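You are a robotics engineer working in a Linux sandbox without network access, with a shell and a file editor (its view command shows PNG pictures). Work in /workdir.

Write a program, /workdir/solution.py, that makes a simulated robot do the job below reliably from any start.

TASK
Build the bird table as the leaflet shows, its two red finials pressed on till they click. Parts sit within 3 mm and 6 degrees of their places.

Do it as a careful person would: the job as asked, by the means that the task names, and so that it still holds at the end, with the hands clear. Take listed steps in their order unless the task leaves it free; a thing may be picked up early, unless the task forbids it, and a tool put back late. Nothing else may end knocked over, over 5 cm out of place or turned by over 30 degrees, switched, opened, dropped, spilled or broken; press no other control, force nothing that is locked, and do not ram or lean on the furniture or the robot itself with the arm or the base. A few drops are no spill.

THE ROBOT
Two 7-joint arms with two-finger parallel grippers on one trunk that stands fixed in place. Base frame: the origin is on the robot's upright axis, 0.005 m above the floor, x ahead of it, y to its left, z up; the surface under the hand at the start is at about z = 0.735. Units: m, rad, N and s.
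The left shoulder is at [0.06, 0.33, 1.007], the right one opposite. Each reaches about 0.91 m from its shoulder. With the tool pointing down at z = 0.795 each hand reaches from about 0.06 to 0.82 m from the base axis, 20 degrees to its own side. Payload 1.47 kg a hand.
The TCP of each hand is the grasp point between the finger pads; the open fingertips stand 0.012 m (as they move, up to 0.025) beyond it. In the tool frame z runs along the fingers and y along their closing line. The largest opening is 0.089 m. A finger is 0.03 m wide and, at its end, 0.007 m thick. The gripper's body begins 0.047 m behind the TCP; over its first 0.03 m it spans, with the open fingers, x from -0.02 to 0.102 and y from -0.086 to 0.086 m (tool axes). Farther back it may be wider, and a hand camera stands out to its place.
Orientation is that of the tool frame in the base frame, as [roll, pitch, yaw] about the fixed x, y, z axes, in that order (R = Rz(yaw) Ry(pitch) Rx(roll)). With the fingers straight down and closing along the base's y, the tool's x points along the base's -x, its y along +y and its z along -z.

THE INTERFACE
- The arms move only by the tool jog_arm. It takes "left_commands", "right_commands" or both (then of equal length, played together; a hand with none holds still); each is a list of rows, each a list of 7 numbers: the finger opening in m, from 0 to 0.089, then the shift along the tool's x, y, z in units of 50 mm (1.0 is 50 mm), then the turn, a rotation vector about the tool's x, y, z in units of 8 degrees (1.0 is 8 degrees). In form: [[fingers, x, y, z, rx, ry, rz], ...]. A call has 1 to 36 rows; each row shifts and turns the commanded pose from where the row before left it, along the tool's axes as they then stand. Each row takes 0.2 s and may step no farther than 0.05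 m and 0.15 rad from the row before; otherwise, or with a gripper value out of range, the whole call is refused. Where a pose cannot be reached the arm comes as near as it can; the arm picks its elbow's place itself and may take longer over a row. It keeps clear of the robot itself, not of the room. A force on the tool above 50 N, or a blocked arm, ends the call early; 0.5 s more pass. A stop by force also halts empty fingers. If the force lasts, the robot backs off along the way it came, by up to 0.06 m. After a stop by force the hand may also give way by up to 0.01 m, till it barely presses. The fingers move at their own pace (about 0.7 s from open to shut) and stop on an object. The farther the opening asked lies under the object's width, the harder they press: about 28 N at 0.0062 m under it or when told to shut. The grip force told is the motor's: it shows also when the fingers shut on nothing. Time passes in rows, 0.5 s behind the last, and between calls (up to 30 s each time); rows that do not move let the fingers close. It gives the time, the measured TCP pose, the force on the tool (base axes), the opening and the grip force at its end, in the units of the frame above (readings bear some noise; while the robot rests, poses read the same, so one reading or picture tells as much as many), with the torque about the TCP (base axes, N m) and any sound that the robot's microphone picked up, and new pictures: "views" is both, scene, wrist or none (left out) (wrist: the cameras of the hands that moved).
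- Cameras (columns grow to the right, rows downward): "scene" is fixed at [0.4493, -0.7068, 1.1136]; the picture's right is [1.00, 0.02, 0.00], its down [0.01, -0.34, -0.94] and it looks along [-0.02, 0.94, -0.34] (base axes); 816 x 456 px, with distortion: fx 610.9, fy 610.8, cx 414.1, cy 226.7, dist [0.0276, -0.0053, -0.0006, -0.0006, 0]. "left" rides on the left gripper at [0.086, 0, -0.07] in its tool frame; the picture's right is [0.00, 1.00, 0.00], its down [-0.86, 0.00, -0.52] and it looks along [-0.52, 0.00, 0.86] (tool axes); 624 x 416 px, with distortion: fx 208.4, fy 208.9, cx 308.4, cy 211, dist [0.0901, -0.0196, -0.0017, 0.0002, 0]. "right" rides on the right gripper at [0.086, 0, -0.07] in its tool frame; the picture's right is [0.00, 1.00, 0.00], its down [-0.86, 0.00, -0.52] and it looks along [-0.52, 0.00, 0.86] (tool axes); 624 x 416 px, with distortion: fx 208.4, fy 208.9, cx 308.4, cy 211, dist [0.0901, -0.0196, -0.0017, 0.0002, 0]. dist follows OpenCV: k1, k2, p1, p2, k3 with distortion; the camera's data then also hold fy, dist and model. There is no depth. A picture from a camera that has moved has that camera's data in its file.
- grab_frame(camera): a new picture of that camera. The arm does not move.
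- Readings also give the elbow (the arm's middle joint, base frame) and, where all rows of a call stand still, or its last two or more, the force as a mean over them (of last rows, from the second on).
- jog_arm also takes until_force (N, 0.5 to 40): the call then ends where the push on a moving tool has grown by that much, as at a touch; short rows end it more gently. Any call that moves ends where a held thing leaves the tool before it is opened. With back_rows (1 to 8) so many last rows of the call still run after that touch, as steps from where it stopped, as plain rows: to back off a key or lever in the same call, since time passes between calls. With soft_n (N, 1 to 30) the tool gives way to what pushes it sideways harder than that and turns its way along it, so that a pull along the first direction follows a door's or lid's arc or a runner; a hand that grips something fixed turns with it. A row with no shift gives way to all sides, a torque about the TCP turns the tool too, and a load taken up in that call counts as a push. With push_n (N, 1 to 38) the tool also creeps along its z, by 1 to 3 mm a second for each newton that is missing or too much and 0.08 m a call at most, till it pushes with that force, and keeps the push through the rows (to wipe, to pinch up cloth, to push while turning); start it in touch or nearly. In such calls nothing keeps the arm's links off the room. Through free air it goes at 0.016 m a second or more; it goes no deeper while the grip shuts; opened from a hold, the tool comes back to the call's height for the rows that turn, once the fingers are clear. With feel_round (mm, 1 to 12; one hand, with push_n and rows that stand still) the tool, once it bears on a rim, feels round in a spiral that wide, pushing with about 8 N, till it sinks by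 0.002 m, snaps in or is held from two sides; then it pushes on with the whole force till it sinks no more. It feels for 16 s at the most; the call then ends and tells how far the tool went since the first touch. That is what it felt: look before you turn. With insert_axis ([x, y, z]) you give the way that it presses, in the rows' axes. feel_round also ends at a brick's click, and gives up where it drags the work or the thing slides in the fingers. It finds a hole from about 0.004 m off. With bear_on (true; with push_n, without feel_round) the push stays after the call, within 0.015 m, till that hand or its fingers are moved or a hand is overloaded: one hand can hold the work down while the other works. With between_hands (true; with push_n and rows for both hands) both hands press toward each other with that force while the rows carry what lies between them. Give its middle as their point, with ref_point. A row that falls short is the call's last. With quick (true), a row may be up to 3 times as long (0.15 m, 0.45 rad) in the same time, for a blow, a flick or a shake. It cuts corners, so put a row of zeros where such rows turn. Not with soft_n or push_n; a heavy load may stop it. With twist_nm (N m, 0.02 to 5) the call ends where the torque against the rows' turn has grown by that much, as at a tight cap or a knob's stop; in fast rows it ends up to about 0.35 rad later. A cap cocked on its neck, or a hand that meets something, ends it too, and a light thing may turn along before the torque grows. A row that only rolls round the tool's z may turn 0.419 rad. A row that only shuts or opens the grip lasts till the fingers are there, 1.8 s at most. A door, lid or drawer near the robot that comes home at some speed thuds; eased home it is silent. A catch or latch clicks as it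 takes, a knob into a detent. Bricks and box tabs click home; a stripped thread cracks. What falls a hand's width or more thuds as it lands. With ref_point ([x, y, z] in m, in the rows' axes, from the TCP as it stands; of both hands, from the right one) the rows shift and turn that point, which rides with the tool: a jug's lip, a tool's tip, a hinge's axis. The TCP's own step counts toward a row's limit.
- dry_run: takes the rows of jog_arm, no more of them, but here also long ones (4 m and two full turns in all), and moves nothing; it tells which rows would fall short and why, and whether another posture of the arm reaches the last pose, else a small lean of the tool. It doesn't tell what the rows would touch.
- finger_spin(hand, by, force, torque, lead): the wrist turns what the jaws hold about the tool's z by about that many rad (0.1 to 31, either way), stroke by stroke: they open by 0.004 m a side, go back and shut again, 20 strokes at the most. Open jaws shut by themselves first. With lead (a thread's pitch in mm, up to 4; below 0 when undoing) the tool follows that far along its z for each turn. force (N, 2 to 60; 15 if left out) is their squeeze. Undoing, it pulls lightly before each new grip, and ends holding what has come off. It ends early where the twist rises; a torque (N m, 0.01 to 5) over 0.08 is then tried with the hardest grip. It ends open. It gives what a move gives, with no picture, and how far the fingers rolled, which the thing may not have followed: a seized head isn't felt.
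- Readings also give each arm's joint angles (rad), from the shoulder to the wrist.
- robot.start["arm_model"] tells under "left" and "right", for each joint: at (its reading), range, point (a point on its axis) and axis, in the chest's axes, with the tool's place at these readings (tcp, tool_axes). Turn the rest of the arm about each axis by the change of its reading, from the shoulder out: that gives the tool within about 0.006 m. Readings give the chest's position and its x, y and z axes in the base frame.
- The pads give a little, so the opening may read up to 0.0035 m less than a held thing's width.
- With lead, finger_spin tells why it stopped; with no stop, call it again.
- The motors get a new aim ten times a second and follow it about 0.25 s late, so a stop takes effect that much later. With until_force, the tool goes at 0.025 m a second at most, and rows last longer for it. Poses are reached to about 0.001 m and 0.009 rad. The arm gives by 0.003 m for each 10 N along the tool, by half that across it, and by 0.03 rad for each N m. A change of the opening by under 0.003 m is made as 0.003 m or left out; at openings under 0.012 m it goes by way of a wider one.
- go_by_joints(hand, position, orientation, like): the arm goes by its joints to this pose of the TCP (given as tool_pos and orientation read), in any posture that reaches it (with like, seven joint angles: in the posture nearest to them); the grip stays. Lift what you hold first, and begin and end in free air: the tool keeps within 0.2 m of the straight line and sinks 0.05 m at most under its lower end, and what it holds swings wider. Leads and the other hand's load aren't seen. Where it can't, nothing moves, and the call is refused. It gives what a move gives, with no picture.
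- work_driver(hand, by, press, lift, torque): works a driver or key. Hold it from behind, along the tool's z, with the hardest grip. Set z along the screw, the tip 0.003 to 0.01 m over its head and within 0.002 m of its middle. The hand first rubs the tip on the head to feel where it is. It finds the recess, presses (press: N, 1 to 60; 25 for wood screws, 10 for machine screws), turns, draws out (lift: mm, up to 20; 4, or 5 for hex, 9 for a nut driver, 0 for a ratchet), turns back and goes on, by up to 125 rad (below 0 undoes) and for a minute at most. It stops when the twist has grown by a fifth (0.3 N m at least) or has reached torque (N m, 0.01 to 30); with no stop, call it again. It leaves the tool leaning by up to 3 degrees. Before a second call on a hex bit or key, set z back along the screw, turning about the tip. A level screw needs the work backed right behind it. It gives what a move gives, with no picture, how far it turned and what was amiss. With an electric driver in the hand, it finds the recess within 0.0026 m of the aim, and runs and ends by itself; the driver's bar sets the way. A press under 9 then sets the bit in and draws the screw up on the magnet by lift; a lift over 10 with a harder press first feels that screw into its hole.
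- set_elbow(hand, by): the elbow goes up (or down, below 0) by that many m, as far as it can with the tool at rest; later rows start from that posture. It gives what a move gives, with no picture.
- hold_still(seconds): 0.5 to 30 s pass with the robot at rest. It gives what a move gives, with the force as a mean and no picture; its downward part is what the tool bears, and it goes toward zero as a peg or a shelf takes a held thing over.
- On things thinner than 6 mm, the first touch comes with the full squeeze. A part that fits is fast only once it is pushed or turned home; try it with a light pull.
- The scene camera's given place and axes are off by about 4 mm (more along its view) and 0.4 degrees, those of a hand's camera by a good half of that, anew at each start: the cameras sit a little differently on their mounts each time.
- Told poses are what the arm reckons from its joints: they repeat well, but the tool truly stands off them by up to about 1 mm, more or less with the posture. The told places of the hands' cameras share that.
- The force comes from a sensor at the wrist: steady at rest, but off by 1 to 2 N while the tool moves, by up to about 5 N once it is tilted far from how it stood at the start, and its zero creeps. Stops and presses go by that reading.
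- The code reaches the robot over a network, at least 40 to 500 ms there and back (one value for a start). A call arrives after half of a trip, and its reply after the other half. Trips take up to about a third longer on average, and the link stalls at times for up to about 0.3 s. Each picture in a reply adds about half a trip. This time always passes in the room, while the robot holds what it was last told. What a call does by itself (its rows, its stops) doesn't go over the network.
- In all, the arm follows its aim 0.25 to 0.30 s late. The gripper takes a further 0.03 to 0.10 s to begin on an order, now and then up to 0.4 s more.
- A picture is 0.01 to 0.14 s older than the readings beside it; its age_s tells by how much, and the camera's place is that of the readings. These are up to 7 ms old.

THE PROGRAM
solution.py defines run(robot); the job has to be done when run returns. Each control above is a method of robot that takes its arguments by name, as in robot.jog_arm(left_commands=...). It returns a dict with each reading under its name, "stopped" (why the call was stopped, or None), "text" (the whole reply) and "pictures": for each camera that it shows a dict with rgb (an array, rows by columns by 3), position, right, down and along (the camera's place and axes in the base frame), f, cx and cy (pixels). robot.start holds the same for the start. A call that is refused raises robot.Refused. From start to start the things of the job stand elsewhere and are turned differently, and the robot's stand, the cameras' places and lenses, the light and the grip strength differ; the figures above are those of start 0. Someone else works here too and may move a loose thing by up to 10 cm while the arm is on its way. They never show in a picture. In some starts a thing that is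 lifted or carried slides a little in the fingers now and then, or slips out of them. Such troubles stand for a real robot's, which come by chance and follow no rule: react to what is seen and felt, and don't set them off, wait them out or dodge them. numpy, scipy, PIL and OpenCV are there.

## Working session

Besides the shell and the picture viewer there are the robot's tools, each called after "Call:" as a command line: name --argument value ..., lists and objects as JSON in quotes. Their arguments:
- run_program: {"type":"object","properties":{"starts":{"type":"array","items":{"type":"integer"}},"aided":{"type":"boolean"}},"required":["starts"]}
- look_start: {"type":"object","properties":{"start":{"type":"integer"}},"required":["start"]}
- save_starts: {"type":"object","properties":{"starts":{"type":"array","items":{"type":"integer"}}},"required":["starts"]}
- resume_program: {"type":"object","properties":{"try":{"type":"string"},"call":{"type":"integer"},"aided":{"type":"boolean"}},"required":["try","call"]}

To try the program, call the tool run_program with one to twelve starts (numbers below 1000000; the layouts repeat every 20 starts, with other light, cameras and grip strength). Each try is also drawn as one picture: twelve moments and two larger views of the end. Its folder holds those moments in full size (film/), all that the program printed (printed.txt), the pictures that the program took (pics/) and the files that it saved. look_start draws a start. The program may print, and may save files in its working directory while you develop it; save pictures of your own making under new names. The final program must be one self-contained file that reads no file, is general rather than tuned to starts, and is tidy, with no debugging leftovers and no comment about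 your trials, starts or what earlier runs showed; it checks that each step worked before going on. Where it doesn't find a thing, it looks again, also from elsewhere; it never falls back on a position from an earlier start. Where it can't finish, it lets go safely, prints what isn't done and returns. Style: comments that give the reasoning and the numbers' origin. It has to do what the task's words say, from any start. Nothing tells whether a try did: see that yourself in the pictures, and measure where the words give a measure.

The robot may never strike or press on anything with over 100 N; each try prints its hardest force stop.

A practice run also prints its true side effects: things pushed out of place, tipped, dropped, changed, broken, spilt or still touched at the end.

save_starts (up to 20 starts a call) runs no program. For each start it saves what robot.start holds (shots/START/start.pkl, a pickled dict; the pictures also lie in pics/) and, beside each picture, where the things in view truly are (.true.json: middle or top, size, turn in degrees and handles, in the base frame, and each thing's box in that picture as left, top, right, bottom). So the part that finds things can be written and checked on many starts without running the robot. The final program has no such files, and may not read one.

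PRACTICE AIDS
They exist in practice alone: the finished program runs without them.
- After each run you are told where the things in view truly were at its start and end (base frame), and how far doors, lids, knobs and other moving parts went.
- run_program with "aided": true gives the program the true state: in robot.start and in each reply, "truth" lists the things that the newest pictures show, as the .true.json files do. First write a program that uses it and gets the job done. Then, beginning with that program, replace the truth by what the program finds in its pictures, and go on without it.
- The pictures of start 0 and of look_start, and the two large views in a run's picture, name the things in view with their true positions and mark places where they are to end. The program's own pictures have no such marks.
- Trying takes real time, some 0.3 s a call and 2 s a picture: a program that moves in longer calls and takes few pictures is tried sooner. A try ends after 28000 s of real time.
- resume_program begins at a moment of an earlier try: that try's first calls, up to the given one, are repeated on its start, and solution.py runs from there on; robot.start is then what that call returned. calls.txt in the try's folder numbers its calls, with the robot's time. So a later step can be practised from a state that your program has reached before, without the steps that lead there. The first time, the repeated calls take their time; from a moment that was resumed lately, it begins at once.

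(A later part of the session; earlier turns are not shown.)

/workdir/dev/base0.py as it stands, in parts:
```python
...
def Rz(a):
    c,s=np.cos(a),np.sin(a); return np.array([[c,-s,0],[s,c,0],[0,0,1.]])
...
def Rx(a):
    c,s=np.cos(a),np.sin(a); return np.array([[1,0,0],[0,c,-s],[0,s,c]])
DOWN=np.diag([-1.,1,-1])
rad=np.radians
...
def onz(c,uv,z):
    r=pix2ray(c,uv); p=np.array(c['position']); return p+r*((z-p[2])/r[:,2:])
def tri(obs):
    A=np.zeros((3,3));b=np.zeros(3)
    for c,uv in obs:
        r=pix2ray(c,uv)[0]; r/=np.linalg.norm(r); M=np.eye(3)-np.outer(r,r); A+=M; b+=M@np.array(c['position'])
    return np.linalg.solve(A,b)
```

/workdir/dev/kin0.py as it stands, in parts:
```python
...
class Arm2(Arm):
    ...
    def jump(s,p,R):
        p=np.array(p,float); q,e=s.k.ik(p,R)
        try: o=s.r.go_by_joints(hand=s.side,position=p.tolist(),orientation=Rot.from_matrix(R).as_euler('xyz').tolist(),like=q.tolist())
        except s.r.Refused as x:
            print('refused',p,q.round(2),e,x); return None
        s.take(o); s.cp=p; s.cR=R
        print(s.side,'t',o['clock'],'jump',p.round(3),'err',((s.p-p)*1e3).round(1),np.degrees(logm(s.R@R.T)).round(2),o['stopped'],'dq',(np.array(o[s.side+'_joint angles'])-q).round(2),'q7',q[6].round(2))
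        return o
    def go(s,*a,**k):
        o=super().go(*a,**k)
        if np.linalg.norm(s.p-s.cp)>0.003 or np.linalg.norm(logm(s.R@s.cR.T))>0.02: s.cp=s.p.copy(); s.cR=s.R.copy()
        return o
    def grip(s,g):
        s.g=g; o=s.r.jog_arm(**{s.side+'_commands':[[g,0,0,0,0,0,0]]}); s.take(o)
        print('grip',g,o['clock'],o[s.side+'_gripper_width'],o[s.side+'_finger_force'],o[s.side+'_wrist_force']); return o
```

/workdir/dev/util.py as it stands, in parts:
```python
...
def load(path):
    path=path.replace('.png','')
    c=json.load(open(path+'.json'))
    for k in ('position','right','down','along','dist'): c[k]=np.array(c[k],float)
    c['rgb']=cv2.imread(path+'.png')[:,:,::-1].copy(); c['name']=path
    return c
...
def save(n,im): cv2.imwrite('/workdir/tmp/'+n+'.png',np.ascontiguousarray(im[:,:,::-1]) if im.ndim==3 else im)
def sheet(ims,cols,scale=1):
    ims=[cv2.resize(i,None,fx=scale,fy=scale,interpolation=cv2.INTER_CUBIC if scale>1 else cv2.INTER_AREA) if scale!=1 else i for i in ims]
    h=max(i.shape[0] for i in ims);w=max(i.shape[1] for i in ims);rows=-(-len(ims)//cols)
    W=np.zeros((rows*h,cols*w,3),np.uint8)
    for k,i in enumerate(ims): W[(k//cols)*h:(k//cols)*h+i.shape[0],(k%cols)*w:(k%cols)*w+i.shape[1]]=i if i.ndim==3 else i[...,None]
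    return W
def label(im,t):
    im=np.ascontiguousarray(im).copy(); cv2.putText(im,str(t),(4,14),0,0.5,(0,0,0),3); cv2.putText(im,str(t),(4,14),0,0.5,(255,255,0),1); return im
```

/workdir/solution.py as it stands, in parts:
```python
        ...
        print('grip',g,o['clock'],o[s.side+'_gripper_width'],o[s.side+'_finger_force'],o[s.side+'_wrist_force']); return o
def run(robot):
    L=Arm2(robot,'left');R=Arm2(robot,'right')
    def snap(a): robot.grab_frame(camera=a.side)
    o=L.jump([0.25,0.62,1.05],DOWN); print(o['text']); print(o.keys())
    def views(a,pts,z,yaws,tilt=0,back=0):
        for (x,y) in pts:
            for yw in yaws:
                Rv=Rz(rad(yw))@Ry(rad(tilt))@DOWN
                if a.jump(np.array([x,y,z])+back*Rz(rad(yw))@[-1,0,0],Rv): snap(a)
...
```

```bash
cd /workdir/runs/004*; grep -v -E '^(left_|chest|right_(el|jo|or|gr|fi))' printed.txt | cut -c1-230
```

```text
left t 2.4 jump [0.25 0.62 1.05] err [ 0.6 -1.  -0.1] [ 0.09 -0.   -0.21] None dq [ 0.02 -0.   -0.01  0.   -0.01 -0.    0.  ] q7 2.15
clock: 2.4
right_tool_pos: [0.4627, 0.0023, 0.9941]
right_wrist_force: [0.2, 0.1, 0.0]
right_moment: [-0.01, 0.03, -0.01]
dict_keys(['stopped', 'text', 'clock', 'left_tool_pos', 'left_orientation', 'left_wrist_force', 'left_moment', 'left_gripper_width', 'left_finger_force', 'left_joint angles', 'left_elbow', 'right_tool_pos', 'right_orientation', 'r
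right t 8.8 jump [0.481 0.2   0.95 ] err [0.3 0.  0.2] [ 0.11 -0.09 -0.01] None dq [ 0.02 -0.   -0.05  0.    0.04 -0.   -0.02] q7 2.47
right t 10.5 jump [0.481 0.227 0.82 ] err [-0.3  0.  -0.9] [-0.    0.03  0.1 ] None dq [ 0.02 -0.   -0.05  0.    0.04 -0.   -0.02] q7 2.49
right t 12.8 jump [0.481 0.227 0.82 ] err [-0.1  0.1  0. ] [-0.02  0.01  0.33] None dq [-0.02 -0.    0.03  0.   -0.03 -0.    0.01] q7 1.6
right t 15.9 jump [0.481 0.227 0.82 ] err [ 0.4 -0.2 -0.3] [-0.01 -0.02 -0.18] None dq [-0.02  0.    0.04 -0.   -0.03  0.    0.01] q7 0.03
right t 18.9 jump [0.481 0.227 0.82 ] err [ 0.   0.2 -0.1] [ 0.07 -0.06  0.12] None dq [-0.02 -0.    0.04  0.   -0.04 -0.    0.01] q7 -1.53
right t 21.3 jump [0.481 0.227 0.82 ] err [ 0.1 -0.2  0.5] [ 0.02 -0.12  0.09] None dq [-0.03 -0.    0.05  0.   -0.05 -0.    0.02] q7 -2.56
right t 23.7 jump [0.47 0.   0.9 ] err [ 0.2 -0.4  0.4] [ 0.09 -0.11 -0.09] None dq [-0.01 -0.    0.01  0.   -0.   -0.    0.  ] q7 -2.46
right t 25.2 jump [ 0.4  -0.06  0.85] err [-0.4 -0.2 -0.1] [ 0.   -0.12 -0.12] None dq [-0.01 -0.    0.01  0.   -0.   -0.    0.  ] q7 -2.29
right t 27.9 jump [ 0.4  -0.06  0.85] err [ 0.1 -0.1  0.1] [-0.01  0.09 -0.11] None dq [ 0.01  0.   -0.01 -0.    0.    0.   -0.  ] q7 -1.06
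right t 30.9 jump [ 0.4  -0.06  0.85] err [ 0.  -0.1  0. ] [ 0.19  0.15 -0.  ] None dq [ 0.03  0.   -0.03 -0.    0.01  0.   -0.01] q7 0.51
right t 34.0 jump [ 0.4  -0.06  0.85] err [-0.1 -0.4 -0.2] [ 0.15 -0.19 -0.07] None dq [ 0.06 -0.   -0.06  0.01  0.   -0.01 -0.  ] q7 2.09
right t 35.7 jump [ 0.47 -0.02  0.85] err [ 0.3 -0.1 -0.3] [-0.01  0.09 -0.02] None dq [-0.  0.  0. -0. -0.  0. -0.] q7 2.06
right t 38.7 jump [ 0.47 -0.02  0.85] err [ 0.4 -0.5 -0.4] [ 0.02  0.12 -0.  ] None dq [-0.03  0.    0.03 -0.   -0.01  0.    0.01] q7 0.49
right t 41.8 jump [ 0.47 -0.02  0.85] err [-0.4 -0.4  0.1] [ 0.01 -0.09  0.12] None dq [-0.03 -0.    0.03  0.   -0.01 -0.    0.01] q7 -1.08
right t 44.5 jump [ 0.47 -0.02  0.85] err [-0.1  0.3  0. ] [ 0.09 -0.02 -0.12] None dq [-0.05 -0.    0.05  0.   -0.02 -0.    0.01] q7 -2.32
right t 46.5 jump [ 0.6  -0.02  0.85] err [ 0.2 -0.4 -0.5] [ 0.04  0.11 -0.  ] None dq [-0.  0.  0.  0.  0. -0. -0.] q7 -2.44
right t 49.1 jump [ 0.6  -0.02  0.85] err [ 0.4 -0.3 -0.2] [-0.12  0.02 -0.16] None dq [-0.  0.  0. -0. -0.  0.  0.] q7 -1.2
right t 52.2 jump [ 0.6  -0.02  0.85] err [0.2 0.4 0. ] [0.07 0.13 0.11] None dq [ 0.02  0.   -0.02 -0.    0.02  0.   -0.01] q7 0.36
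right t 55.2 jump [ 0.6  -0.02  0.85] err [ 0.1  0.  -0.5] [ 0.11  0.05 -0.02] None dq [ 0. -0. -0.  0.  0. -0. -0.] q7 1.93
right t 56.8 jump [ 0.62 -0.15  0.85] err [-0.2  0.4 -0.2] [ 0.18 -0.06  0.16] None dq [ 0.   -0.   -0.01  0.    0.01 -0.   -0.01] q7 1.72
right t 59.8 jump [ 0.62 -0.15  0.85] err [ 0.   0.3 -0.1] [-0.03 -0.01 -0.06] None dq [-0.  0.  0.  0. -0.  0.  0.] q7 0.15
right t 62.9 jump [ 0.62 -0.15  0.85] err [-0.3  0.1 -0.3] [ 0.01 -0.09  0.01] None dq [-0.03 -0.    0.03  0.01 -0.02 -0.    0.01] q7 -1.41
right t 65.6 jump [ 0.62 -0.15  0.85] err [0.3 0.6 0. ] [0.11 0.1  0.17] None dq [-0.01  0.    0.01 -0.   -0.    0.   -0.  ] q7 -2.65
right t 67.5 jump [ 0.5  -0.17  0.85] err [-0.5  0.3 -0.5] [ 0.09 -0.02 -0.  ] None dq [-0.05 -0.    0.04  0.   -0.01 -0.    0.  ] q7 -2.62
right t 70.2 jump [ 0.5  -0.17  0.85] err [ 0.5 -0.1 -0.1] [ 0.11  0.04 -0.28] None dq [ 0.03  0.   -0.04 -0.    0.01 -0.   -0.01] q7 -1.38
right t 73.2 jump [ 0.5  -0.17  0.85] err [ 0.2 -0.3 -0.3] [-0.01 -0.12 -0.  ] None dq [ 0.05 -0.   -0.05  0.    0.01 -0.   -0.01] q7 0.19
right t 76.2 jump [ 0.5  -0.17  0.85] err [ 0.2 -0.2  0.1] [ 0.01 -0.09 -0.07] None dq [ 0.07 -0.   -0.07  0.    0.02 -0.   -0.01] q7 1.76
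right t 79.6 jump [ 0.3  -0.35  1.  ] err [ 0.   0.2 -0.5] [ 0.09 -0.11 -0.11] None dq [ 0. -0. -0.  0.  0. -0.  0.] q7 -0.08
left t 81.7 jump [0.35 0.58 0.95] err [-0.5  0.2  0.5] [ 0.09 -0.   -0.21] None dq [ 0. -0. -0.  0. -0. -0. -0.] q7 2.43
left t 83.1 jump [0.36 0.5  0.91] err [-0.7 -0.3  0. ] [0.18 0.15 0.12] None dq [-0.01 -0.    0.01  0.    0.    0.    0.  ] q7 2.8
left t 86.9 jump [0.36 0.5  0.91] err [-0.4  0.2  0.2] [ 0.01 -0.03 -0.09] None dq [ 0. -0. -0.  0. -0.  0. -0.] q7 1.35
left t 89.9 jump [0.36 0.5  0.91] err [-0.1 -0.3  0.1] [-0.    0.12 -0.1 ] None dq [ 0.02 -0.   -0.02  0.   -0.01  0.    0.01] q7 -0.22
left t 93.0 jump [0.36 0.5  0.91] err [0.  0.  0.2] [0.1  0.07 0.01] None dq [ 0.05 -0.   -0.04  0.   -0.02  0.    0.02] q7 -1.79
left t 95.6 jump [0.5  0.55 0.91] err [-0.9  0.2  0.1] [-0.01  0.03  0.01] None dq [ 0.04 -0.   -0.04  0.    0.   -0.   -0.01] q7 -1.74
left t 99.5 jump [0.5  0.55 0.91] err [0.  0.4 0. ] [-0.06  0.1  -0.04] None dq [ 0.02 -0.   -0.02 -0.    0.    0.   -0.  ] q7 -0.17
left t 102.6 jump [0.5  0.55 0.91] err [ 0.1 -0.4  0.2] [-0.12 -0.    0.2 ] None dq [ 0.13 -0.   -0.13  0.    0.02 -0.   -0.02] q7 1.4
left t 105.5 jump [0.5  0.55 0.91] err [0.  0.  0.1] [ 0.04 -0.11  0.  ] None dq [ 0.11 -0.   -0.12  0.    0.02 -0.   -0.01] q7 2.85
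left t 106.9 jump [0.5  0.6  0.93] err [0.2 0.2 0.3] [ 0.01 -0.12  0.11] None dq [ 0.03 -0.   -0.03  0.    0.01 -0.   -0.  ] q7 2.89
left t 108.2 jump [0.52  0.615 0.82 ] err [-0.3  0.7  0.3] [ 0.02  0.01 -0.01] None dq [ 0.04  0.   -0.04  0.    0.02 -0.   -0.02] q7 2.88
left t 111.2 jump [0.52  0.615 0.82 ] err [-0.5 -0.1  0.3] [-0.12 -0.   -0.09] None dq [-0.01 -0.    0.01  0.   -0.01  0.    0.  ] q7 1.31
left t 114.3 jump [0.52  0.615 0.82 ] err [ 0.6 -0.4  0.4] [-0.06  0.1   0.07] None dq [-0.    0.    0.01 -0.   -0.    0.01  0.01] q7 -0.26
left t 116.2 jump [0.42 0.58 0.82] err [-0.4  0.2  0.1] [-0.06  0.1   0.19] None dq [ 0.02 -0.   -0.02 -0.    0.    0.   -0.  ] q7 -0.31
left t 119.3 jump [0.42 0.58 0.82] err [0.  0.2 0. ] [-0.12 -0.01  0.09] None dq [ 0.04 -0.   -0.04 -0.    0.01 -0.   -0.01] q7 1.26
left t 122.3 jump [0.42 0.58 0.82] err [-0.1  0.2  0. ] [ 0.12 -0.08 -0.01] None dq [ 0.07 -0.   -0.07  0.    0.01 -0.01 -0.01] q7 2.83
left t 124.2 jump [0.31 0.56 0.82] err [-0.4 -0.3  0.5] [ 0.15 -0.19 -0.01] None dq [ 0.02 -0.01 -0.02  0.   -0.01 -0.    0.  ] q7 2.69
left t 127.2 jump [0.31 0.56 0.82] err [-0.2  0.1  0.2] [-0.23 -0.03 -0.03] None dq [ 0.   -0.   -0.   -0.    0.    0.   -0.01] q7 1.12
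left t 130.3 jump [0.31 0.56 0.82] err [ 0.3 -0.1  0.3] [0.04 0.19 0.19] None dq [ 0.06  0.   -0.06 -0.   -0.02  0.01  0.02] q7 -0.45
left t 134.8 jump [0.35 0.58 0.97] err [-0.5 -0.3  0.4] [ 0.02 -0.23 -0.21] None dq [-0.01 -0.01  0.01  0.    0.   -0.   -0.01] q7 2.43
right t 137.2 jump [ 0.45 -0.47  1.  ] err [-0.1 -0.9 -0.2] [-0.11  0.02 -0.3 ] None dq [-0.01  0.    0.01 -0.   -0.   -0.    0.  ] q7 1.23
grip 0.089 138.2 0.0888 0.0 [0.2, -0.5, 0.0]
grip 0.06 140.2 0.0601 0.1 [0.0, -0.5, 0.1]
grip 0.04 142.0 0.0399 0.0 [0.0, -0.5, 0.0]
grip 0.02 143.9 0.0201 0.1 [0.2, -0.6, -0.1]
grip 0.0 146.0 0.0 22.8 [0.1, -0.5, -0.1]
right t 148.9 jump [ 0.45 -0.3   0.9 ] err [ 0.5 -0.8  0.2] [-0.11  0.09 -0.01] None dq [-0.02  0.    0.01 -0.    0.    0.   -0.01] q7 1.65
grip 0.04 151.4 0.0399 0.0 [-0.1, -0.6, 0.0]
right t 154.4 jump [ 0.45 -0.3   0.9 ] err [ 0.2 -0.4  0.2] [-0.09 -0.11  0.11] None dq [ 0.02 -0.   -0.02  0.   -0.01 -0.    0.  ] q7 0.08
grip 0.02 155.9 0.0201 0.0 [0.4, -0.6, 0.1]
right t 157.3 go [ 0.5  -0.32  0.78] err mm [ 0.4 -0.1  0.1] deg [-0.09  0.   -0.11] None [0.066, 0.239, -0.042, 2.356, 0.016, 0.548, 0.012]
right t 159.2 go [ 0.5   -0.32   0.748] err mm [ 0.   0.  12.9] deg [-0.09  0.    0.  ] stopped in row 6 (right hand): the force on the tool changed by as much as was asked; the commanded pose now lies on the row's line, as far al
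clock: 159.2
right_tool_pos: [0.5, -0.32, 0.7609]
right_wrist_force: [-0.4, -0.3, 0.6]
right_moment: [0.07, 0.02, 0.01]
right joints allow a turn about the tool's z of: [3.84, -3.84]
stopped in row 6 (right hand): the force on the tool changed by as much as was asked; the commanded pose now lies on the row's line, as far along as the tool got
clock: 159.2
right_tool_pos: [0.5, -0.32, 0.7609]
right_wrist_force: [-0.4, -0.3, 0.6]
right_moment: [0.07, 0.02, 0.01]
[0.5, -0.32, 0.7609] [0.0, -0.2, 0.1] [0.04, 0.02, 0.0]
right t 161.9 go [ 0.5  -0.32  0.77] err mm [-0.2  0.2 -0.3] deg [-0.09 -0.11 -0.  ] None [0.066, 0.265, -0.042, 2.361, 0.017, 0.513, 0.012]
right t 164.1 go [ 0.5   -0.32   0.748] err mm [ 0.4  0.  12.8] deg [-0.09 -0.11 -0.  ] stopped in row 7 (right hand): the force on the tool changed by as much as was asked; the commanded pose now lies on the row's line, as far al
clock: 164.1
right_tool_pos: [0.5004, -0.32, 0.7608]
right_wrist_force: [0.2, -0.6, 0.5]
right_moment: [0.1, 0.0, 0.01]
right joints allow a turn about the tool's z of: [3.84, -3.84]
stopped in row 7 (right hand): the force on the tool changed by as much as was asked; the commanded pose now lies on the row's line, as far along as the tool got
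clock: 164.1
right_tool_pos: [0.5004, -0.32, 0.7608]
right_wrist_force: [0.2, -0.6, 0.5]
right_moment: [0.1, 0.0, 0.01]
[0.5003, -0.32, 0.7608] [0.1, -0.7, 0.3] [0.12, 0.02, 0.0]
right t 166.8 go [ 0.5  -0.32  0.77] err mm [-0.1 -0.2  0. ] deg [ 0.38 -0.    0.  ] None [0.058, 0.265, -0.035, 2.36, 0.031, 0.517, -0.005]
right t 169.8 go [ 0.5   -0.32   0.748] err mm [-0.1  0.1 12.9] deg [ 0.38 -0.    0.  ] stopped in row 12 (right hand): the force on the tool changed by as much as was asked; the commanded pose now lies on the row's line, as far a
clock: 169.8
right_tool_pos: [0.4999, -0.3199, 0.7609]
right_wrist_force: [0.3, -0.5, 0.7]
right_moment: [0.08, 0.05, 0.0]
right joints allow a turn about the tool's z of: [3.84, -3.84]
stopped in row 12 (right hand): the force on the tool changed by as much as was asked; the commanded pose now lies on the row's line, as far along as the tool got
clock: 169.8
right_tool_pos: [0.4999, -0.3199, 0.7609]
right_wrist_force: [0.3, -0.5, 0.7]
right_moment: [0.08, 0.05, 0.0]
[0.4998, -0.3199, 0.7609] [0.3, -0.5, 0.6] [0.09, 0.05, -0.01]
right t 172.5 go [ 0.5  -0.32  0.77] err mm [-0.8  0.2 -0.1] deg [-0.09  0.    0.  ] None [0.066, 0.264, -0.042, 2.361, 0.017, 0.517, 0.01]
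right t 175.5 go [ 0.5   -0.32   0.748] err mm [-0.3  0.  12.6] deg [-0.09  0.    0.  ] stopped in row 11 (right hand): the force on the tool changed by as much as was asked; the commanded pose now lies on the row's line, as far a
clock: 175.5
right_tool_pos: [0.4997, -0.32, 0.7606]
right_wrist_force: [0.3, -0.4, -0.1]
right_moment: [0.06, 0.04, 0.0]
right joints allow a turn about the tool's z of: [3.84, -3.84]
stopped in row 11 (right hand): the force on the tool changed by as much as was asked; the commanded pose now lies on the row's line, as far along as the tool got
clock: 175.5
right_tool_pos: [0.4997, -0.32, 0.7606]
right_wrist_force: [0.3, -0.4, -0.1]
right_moment: [0.06, 0.04, 0.0]
[0.4997, -0.32, 0.7606] [0.3, -0.3, -0.2] [0.06, 0.05, 0.0]
right t 178.2 go [ 0.5  -0.32  0.77] err mm [-0.6  0.   0.1] deg [-0.09  0.    0.  ] None [0.066, 0.264, -0.04, 2.361, 0.017, 0.517, 0.012]
```

```bash
cd /workdir/dev; python3 -c "
from util import *
F=sorted(glob.glob('../runs/004*/pics/*.png'));print([os.path.basename(f)[:5] for f in F])
R=[f for f in F if 'right' in f][1:]; L=[f for f in F if 'left' in f][1:]; S=[f for f in F if 'scene' in f][1:]
g=lambda f:label(load(f)['rgb'],os.path.basename(f))
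save('a',sheet([g(R[i]) for i in (1,6,10,11,14,18)]+[g(L[i]) for i in (8,9,13)],3))
save('b',sheet([g(S[i])[:,100:724] for i in (0,2,4)]+[g(R[i]) for i in (-5,-2)]+[g(S[-1])[:,100:724]],3))
"
```

```text
['000_l', '000_r', '000_s', '004_r', '006_r', '008_r', '011_r', '013_r', '016_r', '019_r', '022_r', '024_r', '027_r', '029_r', '031_r', '034_r', '036_r', '038_r', '041_r', '043_r', '046_r', '048_r', '050_r', '053_r', '055_r', '057_r', '060_r', '062_r', '065_r', '070_l', '073_l', '075_l', '078_l', '080_l', '083_l', '085_l', '088_l', '091_l', '094_l', '096_l', '098_l', '101_l', '103_l', '105_l', '108_l', '110_l', '115_r', '116_s', '118_r', '119_s', '121_r', '122_s', '124_r', '125_s', '127_r', '128_s', '130_s', '132_s', '134_s']
```

View /workdir/tmp/a.png

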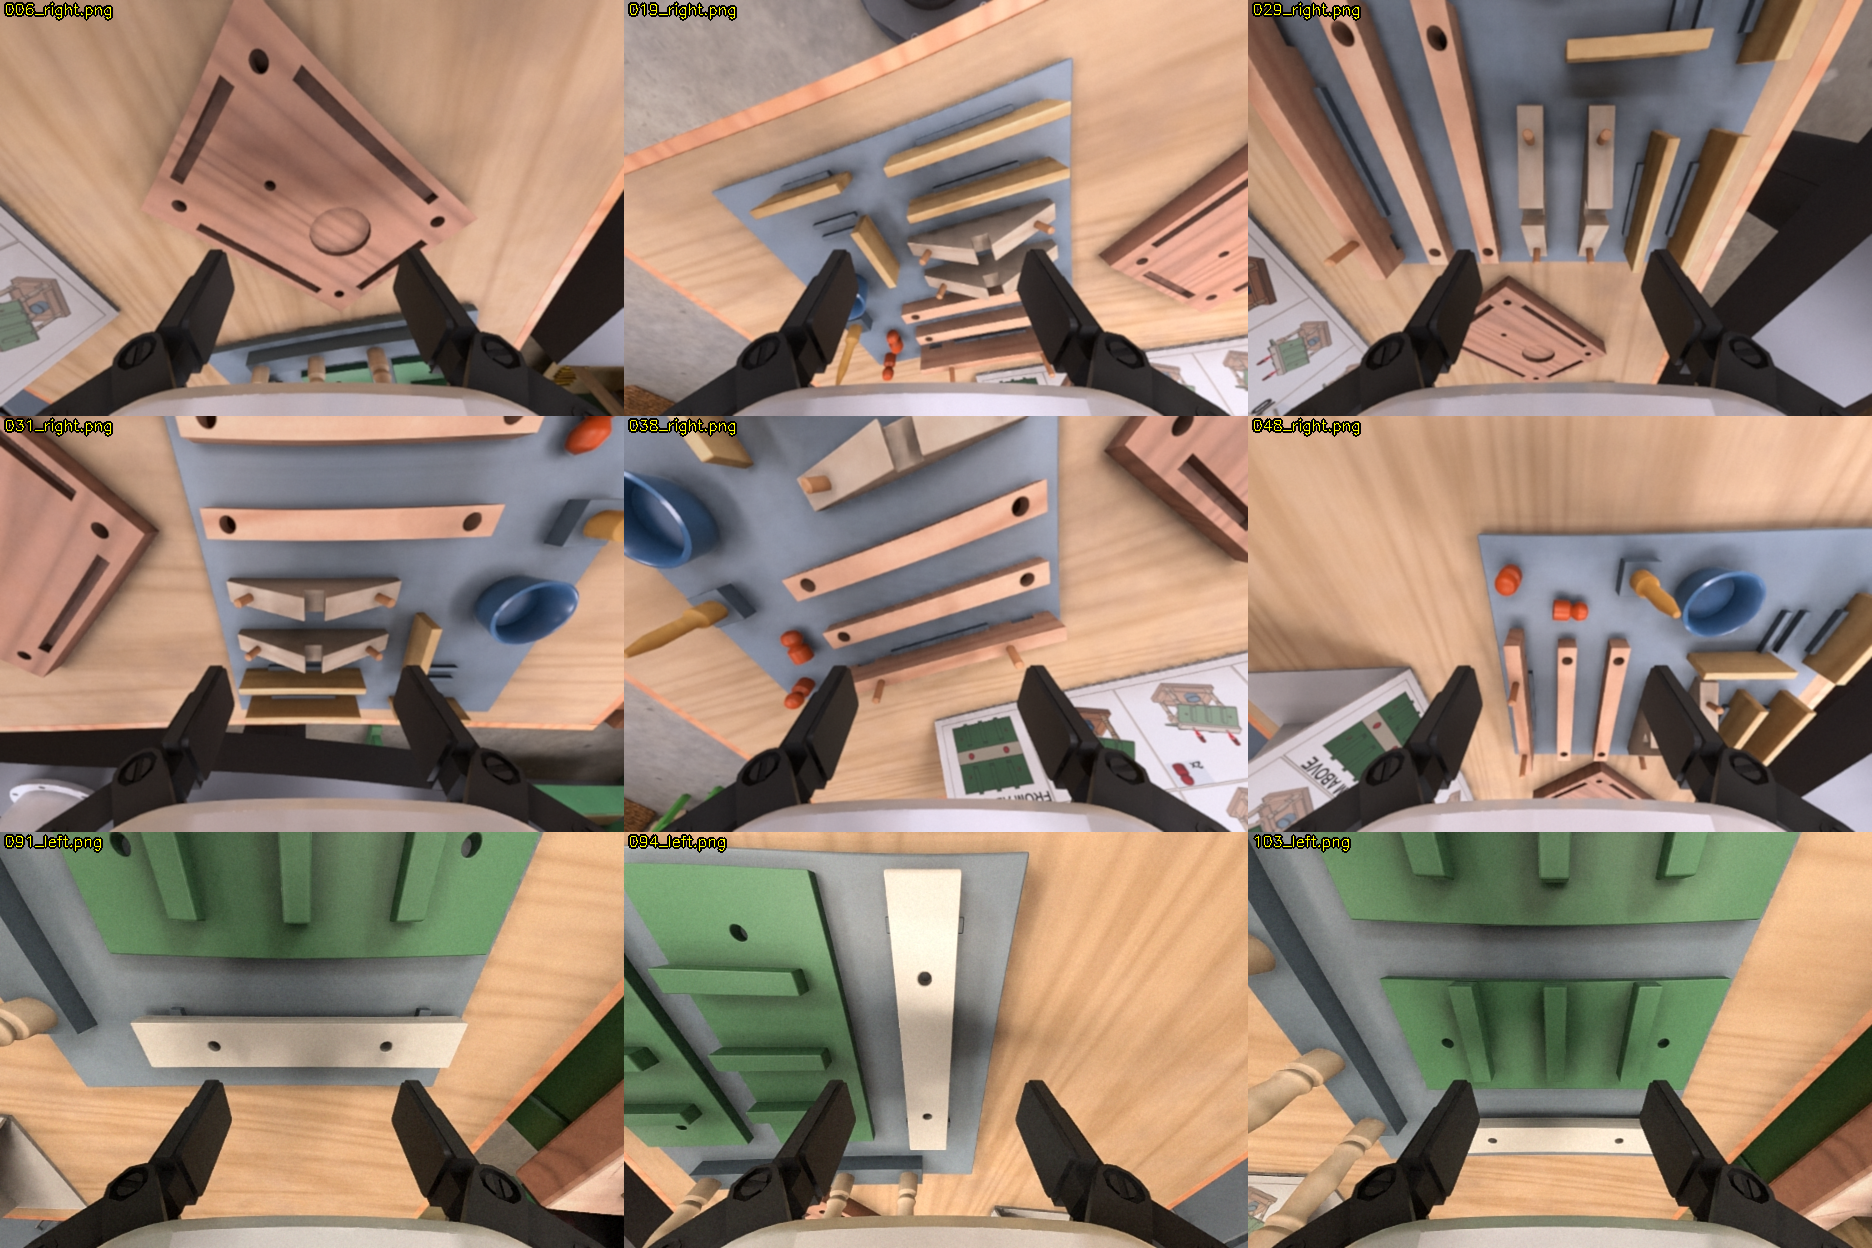

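View /workdir/tmp/b.png

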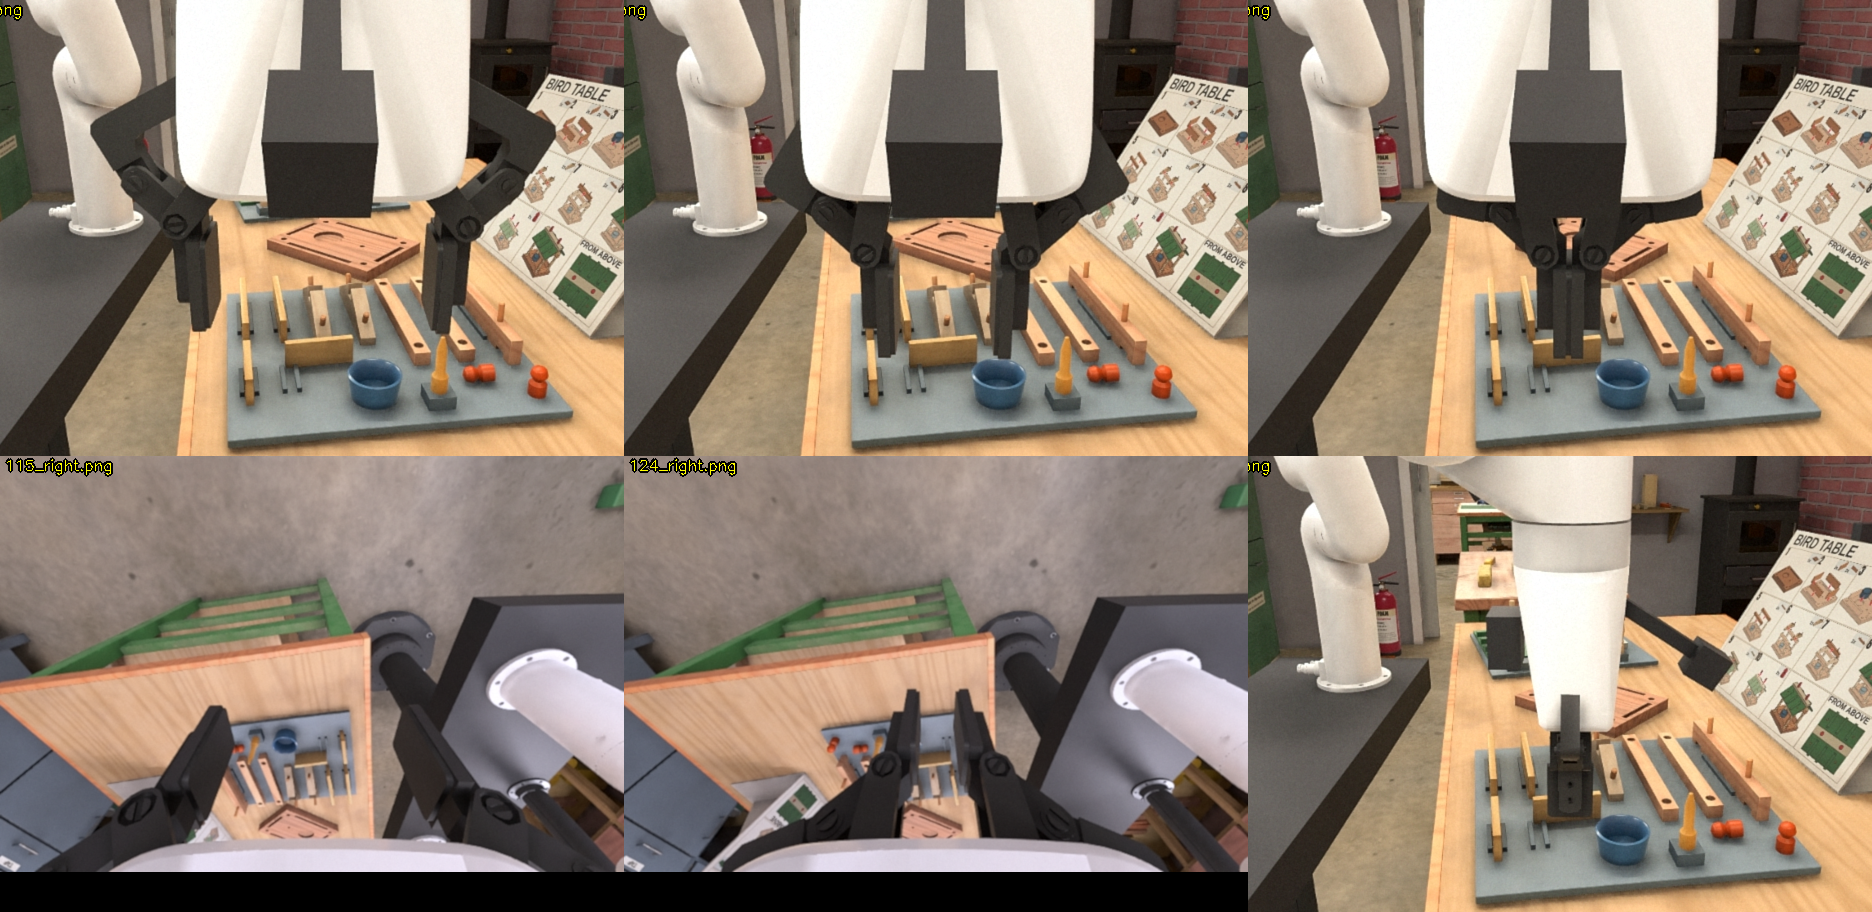

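```bash
cd /workdir/dev; python3 -c "
from util import *; from base0 import *
c=load('../shots/2/pics/000_scene'); 
print([ (t['name'],t['centre'],t['yaw'],t['foot_top_z']) for t in json.load(open('../shots/2/pics/000_scene.true.json'))['things'] if 'post' in t['name'] or 'panel' in t['name']])
im=c['rgb'].astype(int); m=(im.min(2)>135).astype(np.uint8); m[:290]=0; m[:,300:]=0; m[:,:180]=0
n,l,st,_=cv2.connectedComponentsWithStats(m); k=1+st[1:,4].argmax(); ys,xs=np.nonzero(l==k)
for z in (0.757,0.761): print(cv2.minAreaRect(onz(c,np.c_[xs,ys],z)[:,:2].astype(np.float32)))
a=load('../runs/004_start0/pics/091_left');b=load('../runs/004_start0/pics/094_left')
print(tri([(a,(386,1046-832)),(b,(924-624,979-832))]),tri([(a,(214,1046-832)),(b,(927-624,1117-832))]))
"
cat > ex3.py <<'EOF'
import io,contextlib
def run(robot):
    L=Arm2(robot,'left');R=Arm2(robot,'right')
    c=robot.start['pictures']['scene']; C=np.array([c['right'],c['down'],c['along']]).T; C=Rot.from_matrix(C).as_matrix()
    if c['position'][1]<0:
        a=R
        items=[('gable',0.442,-0.026,0.79,-81,0.018,0.015),('ridge',0.641,-0.021,0.778,-81,0.012,0.015),('peg',0.564,-0.192,0.795,-81,0.012,0.012),
         ('finial',0.665,-0.176,0.778,-81,0.016,0.011),('dish',0.502,-0.183,0.773,189,0.054,0.008),('slat',0.375,-0.166,0.776,-81,0.008,0.012),('beam',0.543,-0.033,0.762,-81,0.018,0.012)]
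    else:
        a=L; T={t['name']:t for t in robot.start['truth']}
        p=T['turned post'];g=T['green roof panel']
        items=[('post',*p['centre'][:2],p['foot_top_z'][1],p['yaw'],0.012,0.015),('panel',*g['centre'][:2],g['foot_top_z'][1],g['yaw']+90,0.012,0.011)]
    for name,x,y,top,yaw,w,dep in items:
        print('==',name)
        Rg=Rz(rad(yaw))@DOWN; z=top-dep+0.0255
        a.jump([x,y,1.0],Rg); a.grip(w+0.014); a.go([x,y,z+0.03],Rg); a.go([x,y,z],Rg,until_force=4,step=0.005); a.grip(w-0.007); robot.grab_frame(camera=a.side)
        o0=robot.hold_still(seconds=1)
        a.go([x,y,1.0],Rg); robot.grab_frame(camera=a.side)
        o=robot.hold_still(seconds=2); print('F',o[a.side+'_wrist_force'])
        side=np.array([[1,0,0],[0,0,1],[0,-1,0.]])
        d=0.19 if name in('ridge','beam','panel') else 0.13
        if name=='post': d=0.2
        mid=np.array([0,0,{'post':0.075,'peg':0.03}.get(name,0.03)])
        for M,dd in ((side,d),(side@Rz(rad(90)),d+0.0),(Rx(rad(-70))@side,d+0.01)):
            Rt=C@M
            if a.jump(c['position']+dd*C[:,2]-Rt@mid,Rt):
                robot.grab_frame(camera='scene'); print('POSE',name,a.p.tolist(),Rot.from_matrix(a.R).as_rotvec().tolist())
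        a.jump([x,y,1.0],Rg); robot.grab_frame(camera=a.side); a.go([x,y,z+0.03],Rg); a.go([x,y,z],Rg,until_force=4,step=0.005); a.grip(w+0.014); a.go([x,y,1.0],Rg)
        o=robot.hold_still(seconds=2); print('F',o[a.side+'_wrist_force'])
EOF
cat base0.py kin0.py ex3.py > ../solution.py; sed -i 's/^def run(robot):/def run(robot):\n    with open("log.txt","w") as f, contextlib.redirect_stdout(f): run2(robot)\ndef run2(robot):/' ../solution.py
```

```text
[('turned post', [0.41, 0.376, 0.809], -91.0, [0.744, 0.874]), ('turned post', [0.48, 0.375, 0.809], -91.0, [0.744, 0.874]), ('turned post', [0.55, 0.375, 0.809], -91.0, [0.744, 0.874]), ('turned post', [0.62, 0.374, 0.809], -91.0, [0.744, 0.874]), ('green roof panel', [0.42, 0.536, 0.753], -91.0, [0.743, 0.763])]
((0.6553085446357727, 0.5204086899757385), (0.03710014000535011, 0.2216235250234604), 0.4086156487464905)
((0.6511072516441345, 0.5281180739402771), (0.03663347661495209, 0.21883580088615417), 0.4086325466632843)
[0.49832028 0.6650193  0.76492775] [0.53404272 0.54899471 0.7647945 ]
```

Call:
run_program --starts '[0,2]' --aided true

```text
start 0: the program ran to its end; ended at 277 s after 161 calls; force stops 0; side effects: none; picture: runs/005_start0/film.png
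truly, at the start (base frame, m): bird table floor middle [0.481, 0.227, 0.744], turned -39.0 degrees; long rim slat middle [0.353, -0.03, 0.761], turned -81.0 degrees; short rim slat middle [0.375, -0.166, 0.761], turned -81.0 degrees; long rim slat middle [0.396, -0.024, 0.761], turned -81.0 degrees; short rim slat middle [0.446, -0.126, 0.761], turned -169.0 degrees; blue seed dish middle [0.502, -0.183, 0.76], turned 20.0 degrees; apple peg middle [0.564, -0.192, 0.783], turned -81.0 degrees; turned post middle [0.34, 0.386, 0.812], turned -73.0 degrees; turned post middle [0.407, 0.406, 0.812], turned -73.0 degrees; turned post middle [0.474, 0.426, 0.812], turned -73.0 degrees; turned post middle [0.541, 0.447, 0.812], turned -73.0 degrees; wall plate beam middle [0.543, -0.033, 0.754], turned -81.0 degrees; bird table gable middle [0.442, -0.026, 0.768], turned 9.0 degrees; green roof panel middle [0.302, 0.541, 0.756], turned -73.0 degrees; wall plate beam middle [0.592, -0.025, 0.754], turned -81.0 degrees; bird table gable middle [0.491, -0.019, 0.768], turned 9.0 degrees
truly, at the end (base frame, m): bird table floor middle [0.481, 0.227, 0.744], turned -39.0 degrees; long rim slat middle [0.353, -0.03, 0.761], turned -81.0 degrees; short rim slat middle [0.375, -0.166, 0.761], turned -81.0 degrees; long rim slat middle [0.396, -0.024, 0.761], turned -81.0 degrees; short rim slat middle [0.446, -0.126, 0.761], turned -169.0 degrees; blue seed dish middle [0.501, -0.183, 0.76], turned 20.0 degrees; apple peg middle [0.564, -0.192, 0.783], turned -81.0 degrees; turned post middle [0.34, 0.386, 0.812], turned -73.0 degrees; turned post middle [0.407, 0.406, 0.812], turned -73.0 degrees; turned post middle [0.474, 0.426, 0.812], turned -73.0 degrees; turned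 post middle [0.541, 0.447, 0.812], turned -73.0 degrees; wall plate beam middle [0.56, -0.052, 0.754], turned -81.0 degrees; bird table gable middle [0.442, -0.027, 0.768], turned 9.0 degrees; green roof panel middle [0.302, 0.541, 0.756], turned -73.0 degrees; wall plate beam middle [0.592, -0.025, 0.754], turned -81.0 degrees; bird table gable middle [0.491, -0.019, 0.768], turned 9.0 degrees

start 2: the program ran to its end; ended at 77 s after 46 calls; force stops 0; side effects: none; picture: runs/005_start2/film.png
truly, at the start (base frame, m): bird table floor middle [0.54, 0.213, 0.741], turned -84.0 degrees; long rim slat middle [0.366, 0.003, 0.758], turned -89.0 degrees; short rim slat middle [0.367, -0.134, 0.758], turned -89.0 degrees; long rim slat middle [0.409, 0.004, 0.758], turned -89.0 degrees; short rim slat middle [0.41, -0.133, 0.758], turned -89.0 degrees; blue seed dish middle [0.479, -0.173, 0.756], turned -89.0 degrees; apple peg middle [0.551, -0.187, 0.779], turned -89.0 degrees; turned post middle [0.41, 0.376, 0.809], turned -91.0 degrees; turned post middle [0.48, 0.375, 0.809], turned -91.0 degrees; turned post middle [0.55, 0.375, 0.809], turned -91.0 degrees; turned post middle [0.62, 0.374, 0.809], turned -91.0 degrees; wall plate beam middle [0.553, -0.027, 0.751], turned -89.0 degrees; bird table gable middle [0.454, -0.006, 0.765], turned 1.0 degrees; green roof panel middle [0.42, 0.536, 0.753], turned -91.0 degrees; wall plate beam middle [0.603, -0.026, 0.751], turned -89.0 degrees; bird table gable middle [0.504, -0.005, 0.765], turned 1.0 degrees
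truly, at the end (base frame, m): bird table floor middle [0.54, 0.213, 0.741], turned -84.0 degrees; long rim slat middle [0.366, 0.003, 0.758], turned -89.0 degrees; short rim slat middle [0.367, -0.134, 0.758], turned -89.0 degrees; long rim slat middle [0.409, 0.004, 0.758], turned -89.0 degrees; short rim slat middle [0.41, -0.133, 0.758], turned -89.0 degrees; blue seed dish middle [0.479, -0.173, 0.756], turned -89.0 degrees; apple peg middle [0.551, -0.187, 0.779], turned -89.0 degrees; turned post middle [0.41, 0.376, 0.809], turned -91.0 degrees; turned post middle [0.48, 0.375, 0.809], turned -91.0 degrees; turned post middle [0.55, 0.375, 0.809], turned -91.0 degrees; turned post middle [0.62, 0.373, 0.809], turned -90.0 degrees; wall plate beam middle [0.553, -0.027, 0.751], turned -89.0 degrees; bird table gable middle [0.454, -0.006, 0.765], turned 1.0 degrees; green roof panel middle [0.42, 0.536, 0.753], turned -91.0 degrees; wall plate beam middle [0.603, -0.026, 0.751], turned -89.0 degrees; bird table gable middle [0.504, -0.005, 0.765], turned 1.0 degrees
```

```bash
cd /workdir/runs/; ls . 005*; cat 005*/log.txt 006*/log.txt | grep -E '^(==|F |grip|refused)' | cut -c1-100 | tr '\n' ';'
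```

```text
.:
002_start13
003_start0
004_start0
005_start0
005_start2

005_start0:
calls.txt
film
film.png
log.txt
pics
printed.txt
solution.py

005_start2:
calls.txt
film
film.png
log.txt
pics
printed.txt
solution.py
== gable;grip 0.032 3.8 0.032 0.0 [0.0, -0.2, -0.1];grip 0.011 9.2 0.0182 27.9 [0.3, -0.4, -0.5];F [0.2, -0.6, -0.9];grip 0.032 34.6 0.0323 0.0 [0.1, 0.0, 0.0];F [0.1, -0.2, -0.1];== ridge;grip 0.026000000000000002 42.3 0.0264 0.0 [0.3, -0.6, 0.1];grip 0.005 47.6 0.0139 24.0 [0.2, -0.5, -0.3];F [0.2, -0.4, -0.6];grip 0.026000000000000002 75.4 0.0261 0.0 [0.4, -0.5, -0.2];F [0.0, -0.5, -0.3];== peg;grip 0.026000000000000002 84.4 0.0261 0.1 [0.0, -0.7, -0.1];grip 0.005 90.1 0.0099 19.0 [0.4, -0.4, 0.1];F [0.3, -0.8, -0.1];grip 0.026000000000000002 114.8 0.0257 0.0 [-0.1, -0.7, 0.1];F [0.1, -0.3, -0.1];== finial;grip 0.03 122.1 0.0297 0.1 [0.0, -0.4, 0.1];grip 0.009000000000000001 128.1 0.0165 27.8 [0.0, -0.5, 0.0];F [0.1, -0.5, 0.2];grip 0.03 156.7 0.03 0.2 [0.4, -0.5, 0.0];F [0.4, -0.5, 0.0];== dish;grip 0.068 165.4 0.068 0.0 [0.2, -0.1, 0.1];grip 0.047 170.8 0.0541 27.7 [0.3, -0.7, 0.8];F [0.2, -0.2, -0.6];grip 0.068 195.5 0.0677 0.0 [0.5, -0.4, 0.1];F [0.4, -0.9, -0.4];== slat;grip 0.022 203.9 0.0224 0.1 [0.3, -0.9, 0.3];grip 0.001 209.0 0.0079 27.9 [0.3, -0.5, 0.2];F [0.2, -0.7, -0.1];grip 0.022 234.7 0.0221 0.0 [0.0, 0.0, 0.3];F [0.3, -0.9, 0.4];== beam;grip 0.032 243.8 0.032 0.0 [0.4, -0.3, 0.1];grip 0.011 248.8 0.0112 0.0 [0.2, -0.6, 1.0];F [-0.1, -0.6, 0.2];grip 0.032 272.1 0.032 0.1 [0.2, -0.7, 0.7];F [-0.2, -0.4, 0.3];== post;grip 0.026000000000000002 4.2 0.0261 0.1 [0.0, 0.3, 0.2];grip 0.005 9.1 0.0101 18.4 [0.3, 0.6, 0.1];F [0.2, 0.3, -0.1];grip 0.026000000000000002 34.3 0.0261 0.1 [0.2, 0.2, 0.3];F [0.2, 0.1, 0.0];== panel;grip 0.026000000000000002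 41.7 0.0261 0.1 [0.1, 0.0, 0.1];grip 0.005 46.9 0.014 21.4 [-0.8, -0.6, 2.4];F [0.2, 0.0, -0.7];grip 0.026000000000000002 72.6 0.0254 0.1 [0.3, 0.1, 0.2];F [0.2, 0.0, 0.1];cat: '006*/log.txt': No such file or directory
```

```bash
cd /workdir/dev; python3 -c "
from util import *
S=sorted(glob.glob('../runs/005_start0/pics/*scene.png'))[1:]; S2=sorted(glob.glob('../runs/005_start2/pics/*scene.png'))[1:]
print([os.path.basename(f)[:3] for f in S+S2])
g=lambda f:label(load(f)['rgb'],os.path.basename(f))
save('a',sheet([g(f) for f in (S[0],S[2],S[3],S[5],S2[3],S2[5])],2))
save('b',sheet([g(f)[:,264:564] for f in (S[6],S[9],S[11],S[12],S[13],S[14],S2[0],S2[2])],4,1.5))
"
```

```text
['015', '017', '019', '043', '045', '047', '072', '074', '076', '099', '101', '103', '125', '127', '129', '151', '153', '155', '176', '178', '180', '015', '017', '019', '043', '045', '047']
```

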